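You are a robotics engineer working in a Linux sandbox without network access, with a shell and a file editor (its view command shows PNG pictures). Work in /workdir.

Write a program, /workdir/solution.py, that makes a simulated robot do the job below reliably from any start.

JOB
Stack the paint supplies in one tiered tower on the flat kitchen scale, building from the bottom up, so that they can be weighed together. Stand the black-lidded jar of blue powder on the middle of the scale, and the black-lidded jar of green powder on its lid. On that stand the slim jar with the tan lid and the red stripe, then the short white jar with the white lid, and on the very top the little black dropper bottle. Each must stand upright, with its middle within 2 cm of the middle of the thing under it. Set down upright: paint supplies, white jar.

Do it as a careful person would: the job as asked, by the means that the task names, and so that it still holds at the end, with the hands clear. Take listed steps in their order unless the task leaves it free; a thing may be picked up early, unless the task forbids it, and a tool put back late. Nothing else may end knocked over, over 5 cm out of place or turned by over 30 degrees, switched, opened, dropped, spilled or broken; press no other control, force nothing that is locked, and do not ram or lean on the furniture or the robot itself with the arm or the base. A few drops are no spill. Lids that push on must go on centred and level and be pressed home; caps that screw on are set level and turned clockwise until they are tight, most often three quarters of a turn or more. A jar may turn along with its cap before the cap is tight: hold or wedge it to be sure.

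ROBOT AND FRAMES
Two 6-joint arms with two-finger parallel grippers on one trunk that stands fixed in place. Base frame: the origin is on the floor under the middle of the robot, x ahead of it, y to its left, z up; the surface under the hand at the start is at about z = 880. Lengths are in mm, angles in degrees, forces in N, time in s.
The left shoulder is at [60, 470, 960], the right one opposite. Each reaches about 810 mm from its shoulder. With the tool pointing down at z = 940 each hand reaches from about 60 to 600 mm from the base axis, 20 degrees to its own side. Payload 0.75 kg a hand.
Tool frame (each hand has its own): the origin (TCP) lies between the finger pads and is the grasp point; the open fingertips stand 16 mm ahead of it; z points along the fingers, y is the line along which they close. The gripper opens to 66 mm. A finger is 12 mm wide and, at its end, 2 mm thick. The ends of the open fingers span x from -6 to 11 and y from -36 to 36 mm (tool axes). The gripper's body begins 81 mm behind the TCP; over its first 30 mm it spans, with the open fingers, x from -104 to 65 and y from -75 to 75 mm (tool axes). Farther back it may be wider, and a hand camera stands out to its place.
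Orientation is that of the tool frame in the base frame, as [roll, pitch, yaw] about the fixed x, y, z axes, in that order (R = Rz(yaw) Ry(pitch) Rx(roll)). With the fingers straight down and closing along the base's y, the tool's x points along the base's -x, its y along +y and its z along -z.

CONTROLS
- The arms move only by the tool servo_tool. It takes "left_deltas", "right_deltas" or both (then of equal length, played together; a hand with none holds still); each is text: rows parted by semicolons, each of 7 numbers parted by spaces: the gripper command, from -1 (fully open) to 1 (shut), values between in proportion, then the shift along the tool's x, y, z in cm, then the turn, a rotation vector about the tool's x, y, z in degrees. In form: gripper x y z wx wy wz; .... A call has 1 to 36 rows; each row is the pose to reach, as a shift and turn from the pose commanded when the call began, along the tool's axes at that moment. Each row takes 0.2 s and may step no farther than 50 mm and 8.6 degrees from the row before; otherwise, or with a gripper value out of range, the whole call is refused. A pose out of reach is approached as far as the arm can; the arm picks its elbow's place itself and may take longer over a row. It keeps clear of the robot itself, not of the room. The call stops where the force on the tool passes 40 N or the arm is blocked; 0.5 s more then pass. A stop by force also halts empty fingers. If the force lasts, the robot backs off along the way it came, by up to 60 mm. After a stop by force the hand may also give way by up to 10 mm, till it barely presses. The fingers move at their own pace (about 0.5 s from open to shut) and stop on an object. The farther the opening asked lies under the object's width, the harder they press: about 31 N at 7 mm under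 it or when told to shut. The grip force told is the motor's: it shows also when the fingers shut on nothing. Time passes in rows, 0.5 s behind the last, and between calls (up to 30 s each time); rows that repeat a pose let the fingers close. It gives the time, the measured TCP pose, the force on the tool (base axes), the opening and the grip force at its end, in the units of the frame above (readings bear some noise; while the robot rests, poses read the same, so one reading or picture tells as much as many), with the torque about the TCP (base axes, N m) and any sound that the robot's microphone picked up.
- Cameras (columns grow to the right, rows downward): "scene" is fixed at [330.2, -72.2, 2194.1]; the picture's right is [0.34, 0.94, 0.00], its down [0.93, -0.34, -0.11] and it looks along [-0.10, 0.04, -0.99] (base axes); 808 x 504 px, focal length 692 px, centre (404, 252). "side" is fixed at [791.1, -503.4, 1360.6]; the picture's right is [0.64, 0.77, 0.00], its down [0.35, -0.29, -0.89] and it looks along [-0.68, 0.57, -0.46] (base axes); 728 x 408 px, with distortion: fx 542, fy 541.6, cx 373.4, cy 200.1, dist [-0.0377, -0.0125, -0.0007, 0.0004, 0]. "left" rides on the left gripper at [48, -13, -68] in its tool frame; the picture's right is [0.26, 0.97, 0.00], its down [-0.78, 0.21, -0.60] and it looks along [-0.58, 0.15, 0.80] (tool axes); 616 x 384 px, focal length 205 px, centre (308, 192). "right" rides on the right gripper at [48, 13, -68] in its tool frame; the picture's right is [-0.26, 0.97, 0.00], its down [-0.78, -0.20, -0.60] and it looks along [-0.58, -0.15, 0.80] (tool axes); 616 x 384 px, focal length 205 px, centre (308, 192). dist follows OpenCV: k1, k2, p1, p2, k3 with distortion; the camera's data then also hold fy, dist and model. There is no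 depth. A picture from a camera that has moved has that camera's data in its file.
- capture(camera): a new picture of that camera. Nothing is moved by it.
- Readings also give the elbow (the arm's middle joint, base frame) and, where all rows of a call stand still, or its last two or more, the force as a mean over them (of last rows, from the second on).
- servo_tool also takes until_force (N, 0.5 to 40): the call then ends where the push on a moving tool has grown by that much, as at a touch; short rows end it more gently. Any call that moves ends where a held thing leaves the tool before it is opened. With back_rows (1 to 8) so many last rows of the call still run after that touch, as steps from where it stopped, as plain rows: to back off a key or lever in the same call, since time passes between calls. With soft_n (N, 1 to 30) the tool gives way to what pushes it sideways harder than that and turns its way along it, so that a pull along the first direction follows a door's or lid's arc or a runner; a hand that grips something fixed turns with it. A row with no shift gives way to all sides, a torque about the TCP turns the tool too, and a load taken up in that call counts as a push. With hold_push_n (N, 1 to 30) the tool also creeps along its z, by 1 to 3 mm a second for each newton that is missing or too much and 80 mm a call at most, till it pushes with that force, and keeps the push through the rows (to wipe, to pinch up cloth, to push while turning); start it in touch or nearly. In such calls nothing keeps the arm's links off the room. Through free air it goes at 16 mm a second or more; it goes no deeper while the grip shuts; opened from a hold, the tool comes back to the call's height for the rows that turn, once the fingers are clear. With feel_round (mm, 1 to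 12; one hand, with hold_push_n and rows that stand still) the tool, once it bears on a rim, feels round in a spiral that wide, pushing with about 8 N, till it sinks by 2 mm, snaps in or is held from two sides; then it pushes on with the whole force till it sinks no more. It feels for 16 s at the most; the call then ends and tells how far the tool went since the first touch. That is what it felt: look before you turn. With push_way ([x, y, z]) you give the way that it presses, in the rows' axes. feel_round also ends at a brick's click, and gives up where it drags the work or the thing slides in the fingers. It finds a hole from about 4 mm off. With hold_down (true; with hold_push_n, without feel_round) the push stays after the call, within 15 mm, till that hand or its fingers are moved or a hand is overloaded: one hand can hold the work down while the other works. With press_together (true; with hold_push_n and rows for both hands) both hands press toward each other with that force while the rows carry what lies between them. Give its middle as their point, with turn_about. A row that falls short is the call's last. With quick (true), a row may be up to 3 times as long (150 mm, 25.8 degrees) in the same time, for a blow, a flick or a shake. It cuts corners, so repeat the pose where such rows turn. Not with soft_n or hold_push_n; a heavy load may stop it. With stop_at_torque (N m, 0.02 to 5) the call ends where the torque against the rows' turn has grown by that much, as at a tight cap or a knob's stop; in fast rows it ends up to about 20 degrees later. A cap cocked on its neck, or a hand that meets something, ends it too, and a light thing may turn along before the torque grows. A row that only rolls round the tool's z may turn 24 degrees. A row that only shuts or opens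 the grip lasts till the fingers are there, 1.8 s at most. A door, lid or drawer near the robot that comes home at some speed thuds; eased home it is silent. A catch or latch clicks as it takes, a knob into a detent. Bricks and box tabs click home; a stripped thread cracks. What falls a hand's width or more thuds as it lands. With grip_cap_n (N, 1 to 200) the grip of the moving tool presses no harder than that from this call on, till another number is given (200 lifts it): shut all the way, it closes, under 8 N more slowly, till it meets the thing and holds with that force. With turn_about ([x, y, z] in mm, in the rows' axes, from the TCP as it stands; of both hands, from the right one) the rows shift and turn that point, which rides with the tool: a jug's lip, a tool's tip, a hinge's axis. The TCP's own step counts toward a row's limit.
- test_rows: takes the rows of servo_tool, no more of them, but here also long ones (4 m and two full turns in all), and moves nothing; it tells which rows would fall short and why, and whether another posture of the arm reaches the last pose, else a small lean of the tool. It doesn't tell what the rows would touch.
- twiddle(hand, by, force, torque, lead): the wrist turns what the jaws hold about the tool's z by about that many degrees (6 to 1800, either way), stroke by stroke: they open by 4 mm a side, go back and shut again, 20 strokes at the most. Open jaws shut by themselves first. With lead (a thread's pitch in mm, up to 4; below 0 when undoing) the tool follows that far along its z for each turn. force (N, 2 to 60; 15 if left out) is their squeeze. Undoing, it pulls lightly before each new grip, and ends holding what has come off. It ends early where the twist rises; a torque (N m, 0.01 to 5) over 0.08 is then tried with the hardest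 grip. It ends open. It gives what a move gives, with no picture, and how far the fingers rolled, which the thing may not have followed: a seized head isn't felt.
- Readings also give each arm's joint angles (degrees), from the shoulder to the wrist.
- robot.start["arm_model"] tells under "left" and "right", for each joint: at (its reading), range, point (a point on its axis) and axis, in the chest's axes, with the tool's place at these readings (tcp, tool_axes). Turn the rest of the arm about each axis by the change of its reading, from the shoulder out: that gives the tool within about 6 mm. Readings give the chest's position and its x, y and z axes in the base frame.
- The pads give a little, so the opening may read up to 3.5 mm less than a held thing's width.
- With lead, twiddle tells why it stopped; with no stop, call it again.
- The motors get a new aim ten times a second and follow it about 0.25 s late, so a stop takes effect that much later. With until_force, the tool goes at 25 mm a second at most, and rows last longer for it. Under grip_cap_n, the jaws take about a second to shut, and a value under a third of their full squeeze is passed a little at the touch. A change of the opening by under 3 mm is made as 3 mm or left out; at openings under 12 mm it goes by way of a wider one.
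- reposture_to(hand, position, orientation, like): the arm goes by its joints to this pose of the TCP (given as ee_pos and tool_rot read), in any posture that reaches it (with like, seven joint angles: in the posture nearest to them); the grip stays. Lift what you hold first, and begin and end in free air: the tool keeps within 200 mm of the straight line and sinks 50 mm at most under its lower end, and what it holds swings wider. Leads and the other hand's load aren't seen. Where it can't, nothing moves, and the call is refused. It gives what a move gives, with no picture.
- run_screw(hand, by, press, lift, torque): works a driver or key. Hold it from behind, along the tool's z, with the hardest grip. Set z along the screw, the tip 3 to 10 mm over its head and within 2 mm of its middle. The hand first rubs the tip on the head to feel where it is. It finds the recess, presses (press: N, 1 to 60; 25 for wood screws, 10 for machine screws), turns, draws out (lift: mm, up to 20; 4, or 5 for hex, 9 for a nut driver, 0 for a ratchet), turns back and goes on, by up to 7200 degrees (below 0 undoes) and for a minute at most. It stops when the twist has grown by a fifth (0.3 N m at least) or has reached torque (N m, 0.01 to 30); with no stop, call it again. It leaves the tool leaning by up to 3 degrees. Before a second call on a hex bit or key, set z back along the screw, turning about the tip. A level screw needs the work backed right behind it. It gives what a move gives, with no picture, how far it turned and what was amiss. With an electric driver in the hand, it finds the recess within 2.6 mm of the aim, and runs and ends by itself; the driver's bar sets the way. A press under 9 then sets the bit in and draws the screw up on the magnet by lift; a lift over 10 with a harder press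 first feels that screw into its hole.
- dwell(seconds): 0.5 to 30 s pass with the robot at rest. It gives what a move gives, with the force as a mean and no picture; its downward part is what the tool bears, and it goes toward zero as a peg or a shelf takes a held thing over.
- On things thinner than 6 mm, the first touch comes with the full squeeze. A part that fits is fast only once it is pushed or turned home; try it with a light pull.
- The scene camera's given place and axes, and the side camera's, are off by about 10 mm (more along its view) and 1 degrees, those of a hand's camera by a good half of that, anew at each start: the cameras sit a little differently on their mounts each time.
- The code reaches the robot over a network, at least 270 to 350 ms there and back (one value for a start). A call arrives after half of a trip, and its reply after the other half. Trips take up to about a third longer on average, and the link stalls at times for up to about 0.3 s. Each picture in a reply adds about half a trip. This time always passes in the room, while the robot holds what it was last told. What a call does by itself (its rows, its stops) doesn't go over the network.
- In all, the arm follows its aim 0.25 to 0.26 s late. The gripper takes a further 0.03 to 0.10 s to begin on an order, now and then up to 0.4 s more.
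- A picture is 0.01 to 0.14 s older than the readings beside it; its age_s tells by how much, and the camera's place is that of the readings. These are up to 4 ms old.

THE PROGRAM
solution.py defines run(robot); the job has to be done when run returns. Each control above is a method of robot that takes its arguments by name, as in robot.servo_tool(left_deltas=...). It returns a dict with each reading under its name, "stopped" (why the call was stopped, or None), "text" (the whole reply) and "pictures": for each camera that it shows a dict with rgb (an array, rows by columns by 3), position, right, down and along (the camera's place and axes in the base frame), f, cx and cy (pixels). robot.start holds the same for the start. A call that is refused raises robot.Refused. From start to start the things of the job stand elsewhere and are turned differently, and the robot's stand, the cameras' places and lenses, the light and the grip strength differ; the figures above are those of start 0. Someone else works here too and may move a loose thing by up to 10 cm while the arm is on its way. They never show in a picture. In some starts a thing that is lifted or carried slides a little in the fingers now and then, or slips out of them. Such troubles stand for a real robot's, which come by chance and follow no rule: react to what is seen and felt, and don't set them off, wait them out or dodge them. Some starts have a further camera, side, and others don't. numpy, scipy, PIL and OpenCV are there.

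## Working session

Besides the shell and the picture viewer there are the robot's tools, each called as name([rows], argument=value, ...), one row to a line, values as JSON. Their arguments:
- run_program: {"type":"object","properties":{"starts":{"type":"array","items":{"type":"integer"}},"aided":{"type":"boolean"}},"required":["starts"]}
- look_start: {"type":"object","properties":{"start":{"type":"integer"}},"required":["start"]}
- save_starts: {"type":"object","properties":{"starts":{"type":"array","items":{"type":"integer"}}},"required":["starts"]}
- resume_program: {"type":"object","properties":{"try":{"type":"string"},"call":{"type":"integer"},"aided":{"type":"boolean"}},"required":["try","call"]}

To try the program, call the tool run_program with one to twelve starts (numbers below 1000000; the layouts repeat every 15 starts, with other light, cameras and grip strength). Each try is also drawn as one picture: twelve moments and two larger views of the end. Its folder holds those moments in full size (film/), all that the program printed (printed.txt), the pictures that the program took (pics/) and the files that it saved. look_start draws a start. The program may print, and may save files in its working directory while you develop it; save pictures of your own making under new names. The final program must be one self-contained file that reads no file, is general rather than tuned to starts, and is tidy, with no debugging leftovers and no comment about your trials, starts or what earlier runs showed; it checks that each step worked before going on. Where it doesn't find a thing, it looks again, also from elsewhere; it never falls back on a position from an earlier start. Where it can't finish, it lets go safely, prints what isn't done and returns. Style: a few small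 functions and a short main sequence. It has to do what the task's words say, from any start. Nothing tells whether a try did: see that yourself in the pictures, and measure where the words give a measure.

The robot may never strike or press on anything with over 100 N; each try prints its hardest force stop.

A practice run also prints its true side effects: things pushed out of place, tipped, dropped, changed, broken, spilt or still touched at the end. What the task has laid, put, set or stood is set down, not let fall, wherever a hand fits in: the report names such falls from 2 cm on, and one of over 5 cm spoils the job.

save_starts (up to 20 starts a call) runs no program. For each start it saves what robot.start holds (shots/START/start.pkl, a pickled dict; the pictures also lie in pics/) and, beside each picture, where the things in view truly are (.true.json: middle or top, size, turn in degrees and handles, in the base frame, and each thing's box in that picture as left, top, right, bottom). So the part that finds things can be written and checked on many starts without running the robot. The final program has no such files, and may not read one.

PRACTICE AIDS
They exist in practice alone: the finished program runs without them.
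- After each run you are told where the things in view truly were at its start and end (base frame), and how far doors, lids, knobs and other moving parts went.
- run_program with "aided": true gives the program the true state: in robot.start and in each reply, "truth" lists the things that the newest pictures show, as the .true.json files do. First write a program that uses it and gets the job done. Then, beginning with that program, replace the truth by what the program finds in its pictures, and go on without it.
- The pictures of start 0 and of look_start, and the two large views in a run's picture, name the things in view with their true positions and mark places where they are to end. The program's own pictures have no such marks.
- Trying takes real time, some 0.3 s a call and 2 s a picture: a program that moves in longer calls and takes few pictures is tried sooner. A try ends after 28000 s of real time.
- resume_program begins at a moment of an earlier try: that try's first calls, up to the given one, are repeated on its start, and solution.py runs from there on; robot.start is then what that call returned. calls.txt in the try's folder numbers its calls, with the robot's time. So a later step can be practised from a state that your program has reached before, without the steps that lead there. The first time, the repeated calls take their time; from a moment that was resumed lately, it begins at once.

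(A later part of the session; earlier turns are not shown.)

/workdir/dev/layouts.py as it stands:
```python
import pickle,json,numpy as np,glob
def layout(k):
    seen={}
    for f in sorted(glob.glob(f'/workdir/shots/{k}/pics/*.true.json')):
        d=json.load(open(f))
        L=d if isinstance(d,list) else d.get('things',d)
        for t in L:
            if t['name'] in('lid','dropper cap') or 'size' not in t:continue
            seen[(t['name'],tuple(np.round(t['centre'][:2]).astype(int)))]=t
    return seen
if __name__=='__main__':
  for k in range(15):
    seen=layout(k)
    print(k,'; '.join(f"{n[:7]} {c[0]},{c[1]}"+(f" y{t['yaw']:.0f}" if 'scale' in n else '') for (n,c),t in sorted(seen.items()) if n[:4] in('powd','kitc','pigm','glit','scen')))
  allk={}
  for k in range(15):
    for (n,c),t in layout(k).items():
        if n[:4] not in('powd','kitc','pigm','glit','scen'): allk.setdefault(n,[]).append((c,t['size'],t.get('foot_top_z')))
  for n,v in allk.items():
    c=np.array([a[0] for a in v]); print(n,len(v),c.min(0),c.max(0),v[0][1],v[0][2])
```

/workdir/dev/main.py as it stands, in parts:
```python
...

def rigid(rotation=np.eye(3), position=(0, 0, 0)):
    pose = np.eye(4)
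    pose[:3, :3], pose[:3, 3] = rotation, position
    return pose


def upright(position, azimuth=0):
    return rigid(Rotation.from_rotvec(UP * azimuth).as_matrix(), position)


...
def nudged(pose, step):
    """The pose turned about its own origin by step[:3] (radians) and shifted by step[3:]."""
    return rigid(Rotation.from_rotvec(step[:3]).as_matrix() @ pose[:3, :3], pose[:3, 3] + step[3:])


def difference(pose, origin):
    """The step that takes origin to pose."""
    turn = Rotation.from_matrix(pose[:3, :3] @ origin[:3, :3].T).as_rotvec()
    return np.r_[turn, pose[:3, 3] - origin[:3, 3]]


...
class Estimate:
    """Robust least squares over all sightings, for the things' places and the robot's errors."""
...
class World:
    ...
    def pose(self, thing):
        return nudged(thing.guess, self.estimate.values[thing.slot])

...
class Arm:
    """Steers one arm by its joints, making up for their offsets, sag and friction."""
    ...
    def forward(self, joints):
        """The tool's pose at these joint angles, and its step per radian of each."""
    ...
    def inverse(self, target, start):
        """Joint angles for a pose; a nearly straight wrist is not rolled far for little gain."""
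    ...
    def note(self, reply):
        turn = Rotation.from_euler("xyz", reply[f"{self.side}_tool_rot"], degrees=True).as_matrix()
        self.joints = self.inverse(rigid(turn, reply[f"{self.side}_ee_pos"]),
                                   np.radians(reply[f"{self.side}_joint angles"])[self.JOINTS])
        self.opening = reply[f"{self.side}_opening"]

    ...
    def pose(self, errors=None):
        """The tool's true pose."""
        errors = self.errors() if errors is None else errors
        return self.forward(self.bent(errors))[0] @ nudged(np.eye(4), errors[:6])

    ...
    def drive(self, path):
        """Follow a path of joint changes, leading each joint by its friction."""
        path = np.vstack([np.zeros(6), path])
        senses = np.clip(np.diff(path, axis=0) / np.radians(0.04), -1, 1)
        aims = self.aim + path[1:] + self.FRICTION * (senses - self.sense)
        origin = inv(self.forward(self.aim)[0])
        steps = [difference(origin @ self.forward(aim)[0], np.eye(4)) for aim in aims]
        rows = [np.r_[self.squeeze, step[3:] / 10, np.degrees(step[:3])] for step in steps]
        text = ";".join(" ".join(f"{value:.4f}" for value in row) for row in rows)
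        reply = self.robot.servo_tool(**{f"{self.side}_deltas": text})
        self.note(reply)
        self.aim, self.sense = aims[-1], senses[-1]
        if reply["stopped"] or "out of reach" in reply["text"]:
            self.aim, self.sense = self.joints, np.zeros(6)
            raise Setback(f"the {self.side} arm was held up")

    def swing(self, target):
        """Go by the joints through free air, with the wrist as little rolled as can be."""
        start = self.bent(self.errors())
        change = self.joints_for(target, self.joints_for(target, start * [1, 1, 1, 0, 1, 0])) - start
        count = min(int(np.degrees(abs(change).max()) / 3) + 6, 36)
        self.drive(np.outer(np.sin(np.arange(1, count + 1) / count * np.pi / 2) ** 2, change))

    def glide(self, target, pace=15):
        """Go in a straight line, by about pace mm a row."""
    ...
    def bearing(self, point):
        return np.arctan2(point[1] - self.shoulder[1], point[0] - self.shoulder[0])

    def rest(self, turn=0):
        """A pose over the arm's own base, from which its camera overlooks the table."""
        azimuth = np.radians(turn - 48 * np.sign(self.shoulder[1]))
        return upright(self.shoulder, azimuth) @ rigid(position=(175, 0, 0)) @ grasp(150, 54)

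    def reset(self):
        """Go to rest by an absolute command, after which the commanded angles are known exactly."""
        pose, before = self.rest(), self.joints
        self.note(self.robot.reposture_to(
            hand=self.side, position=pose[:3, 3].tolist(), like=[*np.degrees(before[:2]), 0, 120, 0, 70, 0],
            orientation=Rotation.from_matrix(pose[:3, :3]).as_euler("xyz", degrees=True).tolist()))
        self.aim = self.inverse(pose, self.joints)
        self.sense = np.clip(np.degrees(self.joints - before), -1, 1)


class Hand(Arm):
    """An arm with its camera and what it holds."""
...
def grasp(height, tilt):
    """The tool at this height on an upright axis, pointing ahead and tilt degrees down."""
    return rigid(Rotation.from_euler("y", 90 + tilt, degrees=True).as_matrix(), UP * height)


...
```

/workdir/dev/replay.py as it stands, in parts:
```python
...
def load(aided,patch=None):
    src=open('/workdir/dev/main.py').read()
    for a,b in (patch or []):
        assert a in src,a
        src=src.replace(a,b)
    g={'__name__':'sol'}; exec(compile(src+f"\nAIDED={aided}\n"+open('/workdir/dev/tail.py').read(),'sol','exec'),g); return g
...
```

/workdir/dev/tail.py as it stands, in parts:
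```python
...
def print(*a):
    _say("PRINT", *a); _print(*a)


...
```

View /workdir/dev/m1.png

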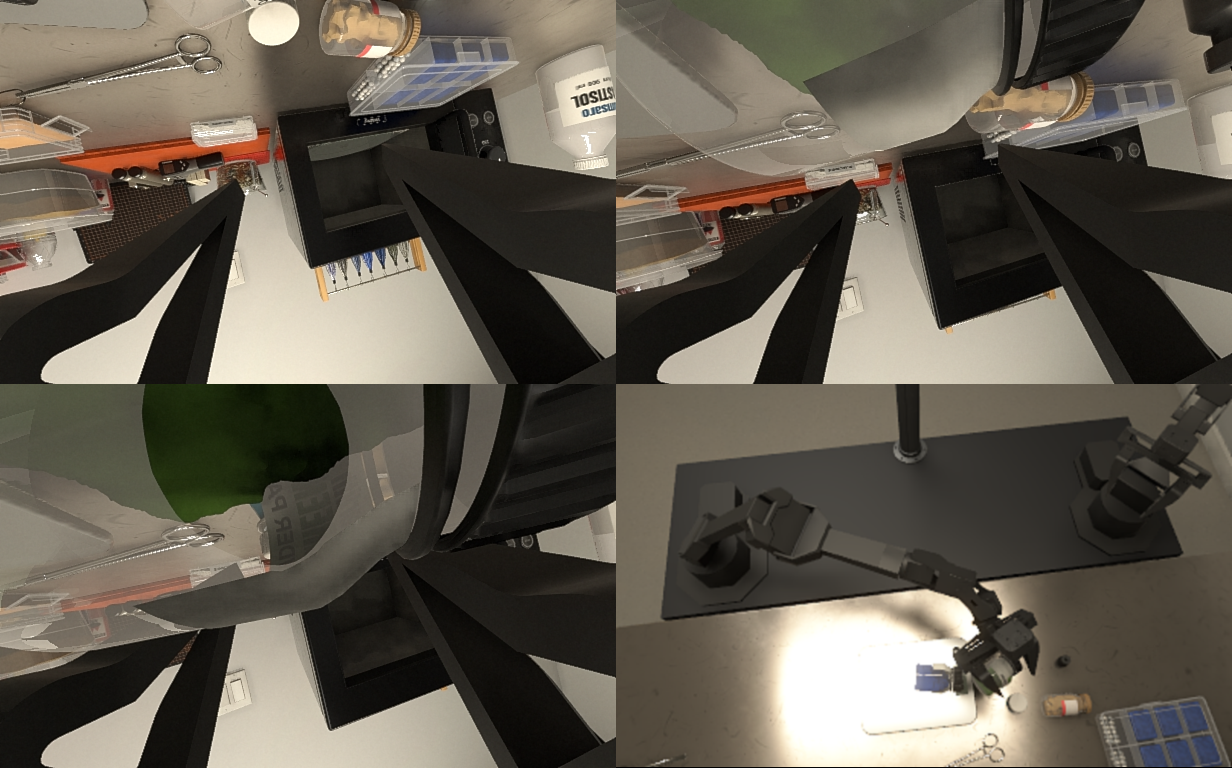

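```bash
cd /workdir && cat dev/replay.py dev/plantest.py && python - <<'E'
import pickle,numpy as np
L=pickle.load(open('runs/010_start14/log.pkl','rb'))
for s in ('left','right'):
    m=L[0][2]['arm_model'][s]
    print(m['range']); print(np.round(m['point'],0).tolist()); print(m['axis'])
E
```

```text
import sys,pickle,numpy as np
class End(BaseException): pass
class Fake:
    class Refused(Exception): pass
    def __init__(s,log): s.log=log; s.i=0; s.start=log[0][2]; s.last=s.start
    @staticmethod
    def kind(n,kw):
        if n=='capture': return 'cap'
        if n=='servo_tool':
            v=np.array((kw.get('left_deltas') or kw['right_deltas']).split(';')[-1].split(),float)
            if not v[1:].any(): return 'grip'
        return 'move'
    def __getattr__(s,n):
        def call(**kw):
            k=s.kind(n,kw); L=s.log
            if k=='move':
                while s.i+1<len(L) and s.kind(*L[s.i+1][:2])=='move':
                    s.i+=1
                    if not isinstance(L[s.i][2],str): s.last=dict(L[s.i][2],_i=s.i)
                return s.last
            while True:
                s.i+=1
                if s.i>=len(L): raise End
                if s.kind(*L[s.i][:2])==k and (k!='cap' or L[s.i][1]==kw): break
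            r=dict(L[s.i][2],_i=s.i)
            if k=='grip': s.last=r
            return r
        return call
def load(aided,patch=None):
    src=open('/workdir/dev/main.py').read()
    for a,b in (patch or []):
        assert a in src,a
        src=src.replace(a,b)
    g={'__name__':'sol'}; exec(compile(src+f"\nAIDED={aided}\n"+open('/workdir/dev/tail.py').read(),'sol','exec'),g); return g
def replay(run,aided,patch=None):
    g=load(aided,patch)
    try: g['run'](Fake(pickle.load(open(run+'/log.pkl','rb'))),False)
    except End: pass
    return g
if __name__=='__main__':
    g=replay(sys.argv[1],len(sys.argv)>2)
    open('/tmp/trace.txt','w').write('\n'.join(g['_TXT'])); pickle.dump(g['_OUT'],open(sys.argv[1]+'/out.pkl','wb'))
import sys,pickle,time; sys.path.insert(0,'/workdir/dev')
from main import *
from layouts import layout
class R: pass
r=R(); r.start=pickle.load(open('/workdir/shots/0/start.pkl','rb'))
for k in range(15):
    w=World(); hands=[Hand(r,s,w.estimate) for s in('left','right')]
    L=layout(k); g=lambda n:[t for (m,c),t in L.items() if m==n]
    pw=sorted(g('powder paint jar'),key=lambda t:-t['centre'][1])
    for th,t in zip(w.things,pw+g('pigment jar')+g('glitter jar')+g('scent dropper')+g('kitchen scale')):
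        w.put(th,upright(t['centre'][:2]+[880],np.radians(t['yaw'])),1)
    out=[];t0=time.time(); M=dict(dip=0,step=0,turn=0,err=0,j46=0,gap=999)
    def drive(self,path):
        P=[self.forward(self.joints+d)[0] for d in np.vstack([np.zeros(6),path])]; z=np.array([p[2,3] for p in P])
        M['dip']=max(M['dip'],min(z[0],z[-1])-z.min()); D=np.array([difference(b,a) for a,b in zip(P,P[1:])])
        M['step']=max(M['step'],norm(D[:,3:],axis=1).max()); M['turn']=max(M['turn'],np.degrees(norm(D[:,:3],axis=1).max()))
        pts=np.vstack([carry(p,GRIPPER[self.side]) for p in P])
        if len(path)>7:
          for o in w.known():
            if o is not th: M['gap']=min(M['gap'],distance(o.shape,carry(inv(w.pose(o)),pts)).min())
        self.joints=self.joints+path[-1]; M['j46']=max(M['j46'],np.degrees(abs(self.joints[[3,5]]).max()))
    Hand.drive=drive
    for h in hands: h.joints=h.inverse(h.rest(),h.joints*[1,1,1,0,1,0])
    for th,un in zip(w.supplies,[w.scale]+w.supplies):
        try:
            spot=w.top(un); p=choose(w,hands,th,spot); G=inv(p.held); h=p.hand; foot=w.pose(th)[:3,3]
            out.append('%s h%.0f a%.0f t%.0f'%(h.side[0],G[2,3],-np.degrees(np.arcsin(G[2,2])),np.degrees(p.azimuth-h.bearing(foot))))
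            over=lambda up:holding(p.held,foot,p.azimuth,.4*up,up)
            for f,T in ((h.swing,over(130)),(h.glide,over(0)),(h.glide,over(130)),(h.swing,beside(h,p.held,spot,foot)),(h.glide,holding(p.held,spot,h.bearing(spot),0,22)),(h.glide,holding(p.held,spot,h.bearing(spot))),(h.glide,holding(p.held,spot,h.bearing(spot),80,25)),(h.swing,h.rest())):
                f(T); d=difference(T,h.pose()); M['err']=max(M['err'],norm(d[3:]),np.degrees(norm(d[:3])))
        except Setback as e: out.append('NONE')
        w.put(th,upright(w.top(un)),1,un)
    print(k,' | '.join(out),{a:round(float(b),1) for a,b in M.items()})
[[-175.0, 175.0], [-104.0, 70.0], [0.0, 0.0], [2.0, 178.0], [-175.0, 175.0], [-105.0, 126.0], [-175.0, 175.0]]
[[60.0, 470.0, -48.0], [60.0, 470.0, 0.0], [60.0, 470.0, 0.0], [124.0, 360.0, 278.0], [220.0, 196.0, 343.0], [267.0, 114.0, 376.0], [266.0, 116.0, 271.0]]
[[0.0, 0.0, -1.0], [0.8641, 0.5033, 0.0], [0.0, 0.0, 0.0], [0.8641, 0.5033, 0.0], [-0.4756, 0.8165, -0.3272], [0.864, 0.5034, 0.0003], [0.0072, -0.0128, 0.9999]]
[[-175.0, 175.0], [-104.0, 70.0], [0.0, 0.0], [2.0, 178.0], [-175.0, 175.0], [-105.0, 126.0], [-175.0, 175.0]]
[[60.0, -470.0, -48.0], [60.0, -470.0, 0.0], [60.0, -470.0, 0.0], [124.0, -394.0, 290.0], [247.0, -248.0, 348.0], [308.0, -175.0, 377.0], [308.0, -176.0, 273.0]]
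[[0.0, 0.0, 1.0], [-0.7649, 0.6442, 0.0], [0.0, 0.0, 0.0], [-0.7649, 0.6442, 0.0], [0.616, 0.7313, 0.2929], [-0.7648, 0.6443, -0.0005], [-0.0062, -0.0081, -0.9999]]
```

```bash
cd /workdir && cat > dev/fric.py <<'E'
import sys,pickle; sys.path.insert(0,'/workdir/dev')
from main import *
np.set_printoptions(precision=2,suppress=True,linewidth=200)
def rows(run):
    L=pickle.load(open(run+'/log.pkl','rb'))
    class R: start=L[0][2]
    est=Estimate(); arms={s:Arm(R,s,est) for s in('left','right')}; out=[]
    for i,(n,kw,r) in enumerate(L[1:],1):
        if isinstance(r,str): continue
        if n=='reposture_to':
            a=arms[kw['hand']]; a.note(r); a.aim=a.inverse(rigid(Rotation.from_euler('xyz',kw['orientation'],degrees=True).as_matrix(),kw['position']),a.joints); a.ok=True
        if n=='servo_tool':
            s='left' if 'left_deltas' in kw else 'right'; a=arms[s]; V=np.array([x.split() for x in kw[s+'_deltas'].split(';')],float)
            q0=a.joints; a.note(r); base=a.forward(a.aim)[0]; q=a.aim; qs=[q]
            for v in V:
                T=base@nudged(np.eye(4),np.r_[np.radians(v[4:]),v[1:4]*10])
                for _ in range(3): q=a.inverse(T,q)
                qs.append(q)
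            a.aim=q
            if r['stopped'] or 'out of reach' in r['text']: a.aim=a.joints; continue
            if not V[:,1:].any(): continue
            out.append(dict(i=i,side=s,q=a.joints,dq=a.joints-q0,e=a.joints-q,last=qs[-1]-qs[max(-3,-len(qs))],lever=a.forward(a.joints)[1][5],n=len(V),load=r[s+'_opening']<60,speed=abs(qs[-1]-qs[-2])))
    return out
if __name__=='__main__':
  import matplotlib; matplotlib.use('Agg'); import matplotlib.pyplot as plt
  fig,ax=plt.subplots(len(sys.argv)-1,4,figsize=(18,4.5*(len(sys.argv)-1)),squeeze=False)
  for k,run in enumerate(sys.argv[1:]):
    O=rows(run)
    for c,j in enumerate((0,1,2,4)):
        for o in O:
            d=np.degrees(o['last'][j]); col='r' if d>0.05 else 'b' if d<-0.05 else 'g'
            x=abs(o['lever'][j]) if j else np.degrees(o['dq'][0]).clip(-10,10)
            ax[k,c].plot(x,np.degrees(o['e'][j]),col+('o' if o['side']=='left' else 's'),mfc=col if o['load'] else 'none',ms=3+min(o['n'],12)/2)
        ax[k,c].grid(); ax[k,c].set_title(f'j{j+1}')
  plt.tight_layout(); plt.savefig('/workdir/dev/m1.png',dpi=80)
E
python dev/fric.py runs/010_start0 runs/010_start14
```

```text
Traceback (most recent call last):
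  File "/workdir/dev/fric.py", line 25, in <module>
    import matplotlib; matplotlib.use('Agg'); import matplotlib.pyplot as plt
    ^^^^^^^^^^^^^^^^^
ModuleNotFoundError: No module named 'matplotlib'
```

View /workdir/dev/m1.png

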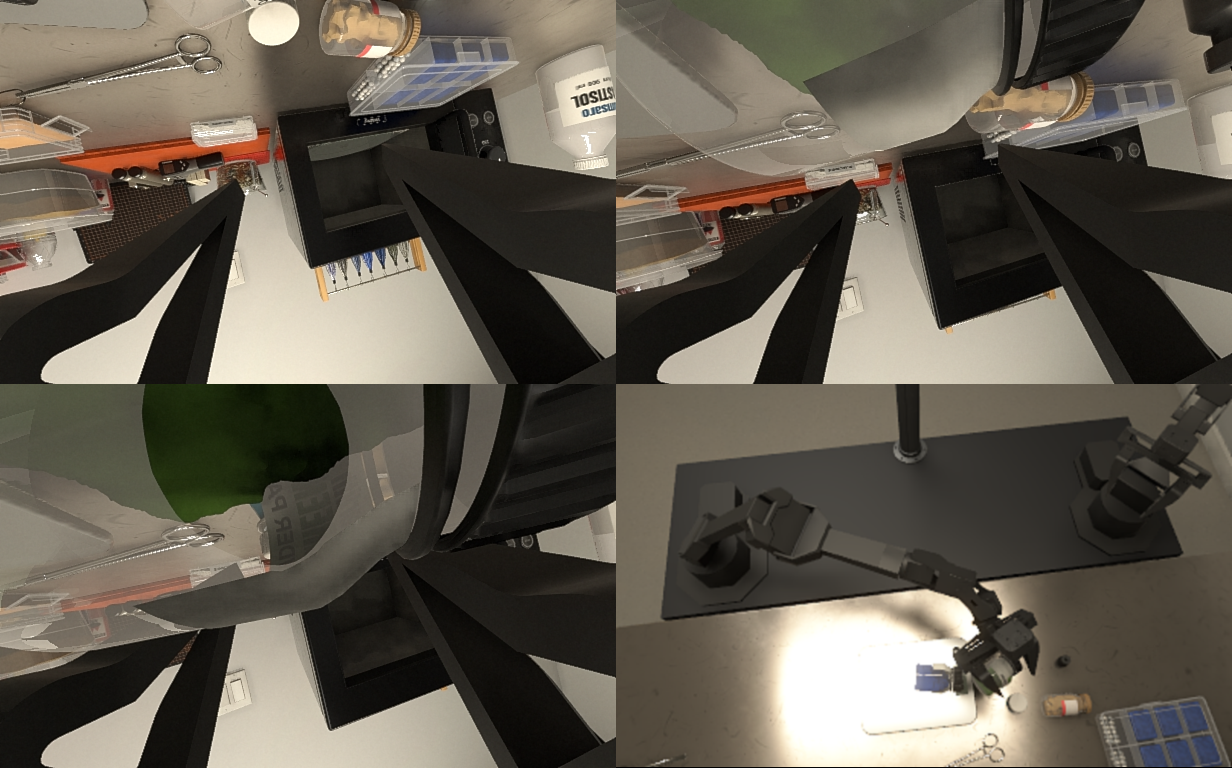

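```bash
cd /workdir && cat > dev/plot.py <<'E'
import numpy as np,cv2
COL=dict(r=(0,0,230),b=(230,60,0),g=(0,160,0),k=(0,0,0),m=(200,0,200))
def scatter(pts,title,size=(330,300)):
    """pts: (x,y,colour,filled,radius)"""
    W,H=size; im=np.full((H,W,3),255,np.uint8); X=np.array([p[0] for p in pts]); Y=np.array([p[1] for p in pts])
    x0,x1,y0,y1=X.min(),X.max()+1e-9,Y.min(),Y.max()+1e-9
    f=lambda x,y:(int(40+(x-x0)/(x1-x0)*(W-50)),int(H-20-(y-y0)/(y1-y0)*(H-45)))
    for lo,hi,ax in((x0,x1,0),(y0,y1,1)):
        st=10**np.floor(np.log10((hi-lo)/2.5)); st*=5 if (hi-lo)/st>16 else 2 if (hi-lo)/st>8 else 1
        for v in np.arange(np.ceil(lo/st)*st,hi,st):
            a,b=(f(v,y0),f(v,y1)) if ax==0 else (f(x0,v),f(x1,v)); cv2.line(im,a,b,(220,220,220))
            cv2.putText(im,'%g'%round(v,3),(a[0]-12,a[1]+14) if ax==0 else (2,a[1]+4),0,.35,(0,0,0))
    for p in pts: cv2.circle(im,f(p[0],p[1]),int(p[4]) if len(p)>4 else 2,COL[p[2]],-1 if len(p)<4 or p[3] else 1)
    cv2.putText(im,title,(50,14),0,.45,(0,0,0)); return im
def sheet(rows,out='/workdir/dev/m1.png'): cv2.imwrite(out,np.vstack([np.hstack(r) for r in rows]))
E
python - <<'E'
s=open('/workdir/dev/fric.py').read()
s=s[:s.index("if __name__")]+'''if __name__=='__main__':
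  from plot import *
  R=[]
  for run in sys.argv[1:]:
    O=rows(run); R.append([])
    for j in (0,1,2,4):
        P=[]
        for o in O:
            d=np.degrees(o['last'][j]); col='r' if d>0.05 else 'b' if d<-0.05 else 'g'
            P.append((abs(o['lever'][j]) if j else np.degrees(o['dq'][0]).clip(-10,10),np.degrees(o['e'][j]),col,o['side']=='left',2+min(o['n'],12)/4))
        R[-1].append(scatter(P,f'j{j+1}'))
  sheet(R)
'''
open('/workdir/dev/fric.py','w').write(s)
E
python dev/fric.py runs/010_start0 runs/010_start14
```

```text
(no output)
```

View /workdir/dev/m1.png

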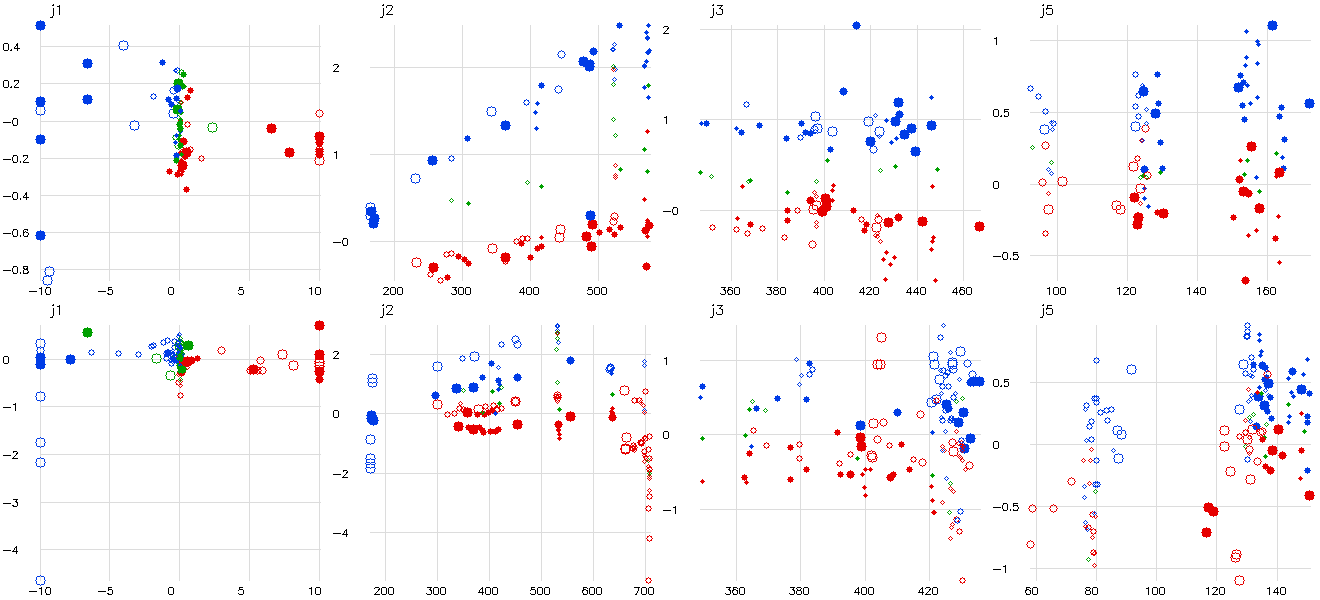

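```bash
cd /workdir && python - <<'E'
import sys; sys.path.insert(0,'dev')
from fric import *
O=rows('runs/010_start0')
for o in O:
    if o['i'] in (51,53,55,56,58,59,83,85,87,88,89,90,92,117,119,120,122,123,124,155,157,159,160,161):
        print(o['i'],o['n'],'q',np.degrees(o['q'])[[1,2,4]],'dq',np.degrees(o['dq'])[[1,2,4]],'e',np.degrees(o['e'])[[1,2,4]],'last',np.degrees(o['last'])[[1,2,4]],o['lever'][[1,2,4]])
E
```

```text
51 13 q [-2.4  96.92 56.37] dq [ 20.33 -23.6    5.97] e [ 0.04  1.03 -0.18] last [ 1.18 -1.36  0.35] [-443.27 -396.39  -97.28]
53 10 q [13.6  78.65 59.12] dq [ 16.   -18.27   2.76] e [0.29 0.89 0.01] last [ 3.65 -4.65  1.03] [-523.96 -395.59  -95.79]
55 3 q [13.64 82.47 54.78] dq [ 0.04  3.81 -4.34] e [1.86 0.2  0.1 ] last [-0.2   2.31 -2.55] [-524.17 -395.62  -97.27]
56 1 q [13.59 81.59 55.7 ] dq [-0.06 -0.88  0.92] e [ 1.98  0.87 -0.06] last [-0.17 -1.55  1.08] [-524.42 -396.13  -97.31]
58 2 q [13.52 82.28 54.78] dq [-0.06  0.69 -0.92] e [0.87 0.15 0.08] last [ 1.04  1.41 -1.06] [-524.7  -396.72  -98.22]
59 2 q [13.5  82.39 54.68] dq [-0.02  0.11 -0.1 ] e [ 0.76 -0.14  0.43] last [ 0.1   0.4  -0.46] [-524.59 -396.71  -98.24]
83 22 q [-6.51 88.81 60.21] dq [ 43.66 -49.19   6.32] e [0.13 0.98 0.12] last [ 0.87 -1.    0.06] [-444.1  -418.98 -121.64]
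85 10 q [ 7.99 72.49 60.77] dq [ 14.5  -16.32   0.57] e [0.23 0.67 0.39] last [ 3.42 -4.2   0.51] [-521.6  -421.   -125.12]
87 3 q [ 7.95 76.68 56.91] dq [-0.03  4.19 -3.87] e [ 1.98 -0.05  0.31] last [-0.37  2.58 -2.11] [-523.47 -423.04 -124.31]
88 1 q [ 7.91 76.18 57.73] dq [-0.05 -0.5   0.82] e [ 2.2   1.05 -0.14] last [-0.26 -1.6   1.26] [-522.21 -422.01 -123.55]
89 1 q [ 7.75 75.85 57.53] dq [-0.16 -0.33 -0.19] e [2.26 0.82 0.43] last [-0.22 -0.1  -0.75] [-522.99 -423.58 -125.41]
90 1 q [ 7.63 75.98 58.02] dq [-0.12  0.13  0.49] e [ 2.2  -0.27  0.31] last [-0.06  1.22  0.61] [-521.03 -422.23 -124.06]
92 2 q [ 7.59 76.52 57.32] dq [-0.04  0.54 -0.7 ] e [ 1.97 -0.29  0.68] last [ 0.19  0.55 -1.07] [-521.67 -423.06 -124.61]
117 19 q [-1.9  72.98 57.83] dq [  1.71 -39.3   36.6 ] e [0.29 0.65 0.26] last [-0.26 -1.06  0.98] [-488.75 -439.23 -155.39]
119 10 q [16.6  52.52 61.32] dq [ 18.5  -20.45   3.49] e [0.18 1.06 0.03] last [ 4.5  -5.87  1.58] [-575.02 -432.3  -151.94]
120 1 q [16.66 51.72 61.95] dq [ 0.05 -0.8   0.63] e [1.65 0.79 0.16] last [-1.41 -0.53  0.5 ] [-574.06 -431.1  -152.15]
122 3 q [13.73 61.16 53.23] dq [-2.92  9.44 -8.72] e [ 2.19 -0.35  0.6 ] last [-2.17  6.15 -5.6 ] [-575.76 -446.77 -157.02]
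123 1 q [13.09 61.93 53.19] dq [-0.64  0.77 -0.05] e [ 2.17  0.26 -0.33] last [-0.62  0.16  0.88] [-572.66 -446.77 -156.84]
124 1 q [13.03 61.3  53.69] dq [-0.06 -0.63  0.5 ] e [ 1.26  1.25 -0.15] last [ 0.85 -1.61  0.33] [-571.8  -446.21 -157.25]
155 29 q [-0.32 66.37 61.81] dq [ 26.61 -70.54  47.01] e [-0.06  1.2  -0.17] last [ 0.31 -0.83  0.55] [-489.61 -431.78 -157.56]
157 9 q [19.61 40.54 69.57] dq [ 19.92 -25.83   7.76] e [-0.29  2.05 -0.67] last [ 5.87 -8.71  3.22] [-570.33 -413.65 -153.55]
159 3 q [17.88 47.07 64.72] dq [-1.72  6.53 -4.85] e [ 2.16 -0.54  0.83] last [-1.86  5.18 -3.72] [-574.09 -425.39 -153.59]
160 1 q [16.84 48.66 63.99] dq [-1.04  1.58 -0.73] e [ 2.39 -0.47  0.88] last [-1.27  1.52 -0.78] [-570.81 -426.96 -153.95]
161 1 q [16.28 48.81 63.1 ] dq [-0.56  0.15 -0.89] e [2.06 0.75 0.05] last [-0.23 -1.07 -0.05] [-570.12 -428.94 -156.82]
```

```bash
cd /workdir && (cat dev/main.py; cat <<'E'


def run(robot):
    world = World()
    hands = [Hand(robot, side, world.estimate) for side in ("left", "right")]
    last = {}
    for hand in hands:
        hand.reset()
    for hand in hands:
        note = hand.note
        def spy(reply, note=note, side=hand.side):
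            last.update(F=norm(reply[side + "_wrist_force"]), stop=reply["stopped"]); note(reply)
        hand.note = spy
        def at(stretch):
            return upright(hand.shoulder, hand.bearing(np.array([400, 0]))) @ rigid(position=(np.sqrt(stretch ** 2 - 350 ** 2) + 164, 0, 0)) @ grasp(235, 35)
        hand.swing(at(520))
        out = []
        for s in (550, 565, 575, 585, 592, 598, 592, 585, 575, 565, 550):
            try:
                hand.glide(at(s), pace=5)
            except Setback:
                pass
            out.append("%d:%.0f%s/j%.0f/e%.0f" % (s, last["F"], "STOP" if last["stop"] else "", np.degrees(hand.joints[2]), norm(difference(at(s), hand.pose())[3:])))
        print(" ".join(out))
        hand.swing(hand.rest())
E
) > solution.py; python -c "import solution"; rm -rf __pycache__
```

```text
(no output)
```

run_program(starts=[1,2], aided=true)

```text
start 1: the program ran to its end; ended at 64 s after 28 calls; force stops 0; side effects: none; picture: runs/011_start1/film.png
truly, at the start (base frame, mm): powder paint jar middle [256.0, 303.0, 923.0], turned -121.0 degrees; kitchen scale middle [406.0, 15.0, 889.0], turned -1.0 degrees; powder paint jar middle [322.0, -145.0, 923.0], turned 9.0 degrees; lid middle [256.0, 303.0, 962.0], turned -121.0 degrees; pigment jar middle [249.0, -165.0, 921.0], turned -153.0 degrees; lid middle [322.0, -145.0, 962.0], turned 9.0 degrees; glitter jar middle [460.0, 220.0, 897.0], turned -90.0 degrees; lid middle [249.0, -165.0, 962.0], turned -152.0 degrees; scent dropper middle [400.0, 330.0, 902.0], turned -90.0 degrees; lid middle [460.0, 220.0, 913.0], turned -90.0 degrees; dropper cap middle [400.0, 330.0, 928.0], turned -90.0 degrees; teaspoon middle [485.0, -470.0, 887.0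], turned -82.0 degrees; jig middle [532.0, -450.0, 887.0], turned -85.0 degrees; jig middle [539.0, -517.0, 887.0], turned -81.0 degrees; jig middle [563.0, -448.0, 887.0], turned -89.0 degrees; locking forceps middle [544.0, 92.0, 886.0], turned -76.0 degrees
truly, at the end (base frame, mm): powder paint jar middle [256.0, 303.0, 923.0], turned -121.0 degrees; kitchen scale middle [406.0, 15.0, 889.0], turned -1.0 degrees; powder paint jar middle [322.0, -145.0, 923.0], turned 9.0 degrees; lid middle [256.0, 303.0, 962.0], turned -121.0 degrees; pigment jar middle [249.0, -165.0, 921.0], turned -153.0 degrees; lid middle [322.0, -145.0, 962.0], turned 9.0 degrees; glitter jar middle [460.0, 220.0, 897.0], turned -90.0 degrees; lid middle [249.0, -165.0, 962.0], turned -152.0 degrees; scent dropper middle [400.0, 330.0, 902.0], turned -90.0 degrees; lid middle [460.0, 220.0, 913.0], turned -90.0 degrees; dropper cap middle [400.0, 330.0, 928.0], turned -90.0 degrees; teaspoon middle [485.0, -470.0, 887.0], turned -82.0 degrees; bead string middle [535.0, 385.0, 896.0], turned -89.0 degrees; bead string middle [536.0, 394.0, 896.0], turned -89.0 degrees; bead string middle [535.0, 381.0, 888.0], turned -89.0 degrees; bead string middle [537.0, 390.0, 888.0], turned -89.0 degrees
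truly, parts that move: kitchen scale tare button slides from 0 (shut) to 2 (open) mm: -0 at the start, -0 to -0 on the way, -0 at the end; gas valve knob turns from 0 (shut) to 180 (open) degrees: 90 at the start, 90 to 90 on the way, 90 at the end; igniter button slides from 0 (shut) to 5 (open) mm: -0 at the start, -0 to -0 on the way, -0 at the end; forceps ring handle turns from 0 (shut) to 24 (open) degrees: 0 at the start, 0 to 0 on the way, 0 at the end
550:24/j61/e2 565:26/j54/e1 575:29/j48/e3 585:32/j41/e1 592:32/j36/e2 598:34/j30/e2 592:37/j36/e15 585:36/j41/e2 575:32/j48/e2 565:30/j53/e2 550:25/j61/e1
550:6/j60/e2 565:26/j54/e1 575:29/j48/e2 585:32/j40/e2 592:34/j36/e2 598:32/j30/e1 592:29/j34/e14 585:33/j42/e1 575:32/j49/e2 565:29/j54/e1 550:27/j60/e3

start 2: the program ran to its end; ended at 66 s after 28 calls; force stops 0; side effects: none; picture: runs/011_start2/film.png
truly, at the start (base frame, mm): powder paint jar middle [363.0, 250.0, 923.0], turned -50.0 degrees; kitchen scale middle [380.0, 50.0, 889.0], turned -90.0 degrees; powder paint jar middle [415.0, -91.0, 923.0], turned -87.0 degrees; lid middle [363.0, 250.0, 962.0], turned -50.0 degrees; pigment jar middle [391.0, -204.0, 921.0], turned 88.0 degrees; lid middle [415.0, -91.0, 962.0], turned -88.0 degrees; glitter jar middle [460.0, 220.0, 897.0], turned -90.0 degrees; lid middle [391.0, -204.0, 962.0], turned 88.0 degrees; scent dropper middle [400.0, 330.0, 902.0], turned -90.0 degrees; lid middle [460.0, 220.0, 913.0], turned -90.0 degrees; dropper cap middle [400.0, 330.0, 928.0], turned -90.0 degrees; kitchen scale tare button middle [294.0, -5.0, 899.0], slid to -0.0 (shut 0.0, open 2.0); teaspoon middle [485.0, -470.0, 887.0], turned -82.0 degrees; jig middle [532.0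, -450.0, 887.0], turned -85.0 degrees; locking forceps middle [544.0, 92.0, 886.0], turned -76.0 degrees; jig middle [539.0, -517.0, 887.0], turned -81.0 degrees
truly, at the end (base frame, mm): powder paint jar middle [363.0, 250.0, 923.0], turned -50.0 degrees; kitchen scale middle [380.0, 50.0, 889.0], turned -90.0 degrees; powder paint jar middle [415.0, -91.0, 923.0], turned -87.0 degrees; lid middle [363.0, 250.0, 962.0], turned -50.0 degrees; pigment jar middle [391.0, -204.0, 921.0], turned 88.0 degrees; lid middle [415.0, -91.0, 962.0], turned -88.0 degrees; glitter jar middle [460.0, 220.0, 897.0], turned -90.0 degrees; lid middle [391.0, -204.0, 962.0], turned 88.0 degrees; scent dropper middle [400.0, 330.0, 902.0], turned -90.0 degrees; lid middle [460.0, 220.0, 913.0], turned -90.0 degrees; dropper cap middle [400.0, 330.0, 928.0], turned -90.0 degrees; bead string middle [535.0, 385.0, 896.0], turned -89.0 degrees; kitchen scale tare button middle [294.0, -5.0, 899.0], slid to -0.0 (shut 0.0, open 2.0); bead string middle [536.0, 394.0, 896.0], turned -89.0 degrees; bead string middle [535.0, 381.0, 888.0], turned -89.0 degrees; teaspoon middle [485.0, -470.0, 887.0], turned -82.0 degrees
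truly, parts that move: kitchen scale tare button slides from 0 (shut) to 2 (open) mm: -0 at the start, -0 to -0 on the way, -0 at the end; gas valve knob turns from 0 (shut) to 180 (open) degrees: 90 at the start, 90 to 90 on the way, 90 at the end; igniter button slides from 0 (shut) to 5 (open) mm: -0 at the start, -0 to -0 on the way, -0 at the end; forceps ring handle turns from 0 (shut) to 24 (open) degrees: 0 at the start, 0 to 0 on the way, 0 at the end
550:23/j61/e2 565:27/j54/e2 575:27/j48/e1 585:31/j42/e1 592:32/j35/e1 598:32/j29/e3 592:37/j35/e16 585:19/j42/e1 575:32/j48/e2 565:27/j53/e2 550:26/j61/e2
550:22/j62/e5 565:4/j52/e1 575:27/j49/e2 585:28/j42/e1 592:29/j36/e1 598:31/j29/e0 592:34/j35/e13 585:33/j42/e1 575:30/j48/e2 565:22/j53/e1 550:22/j61/e2
```

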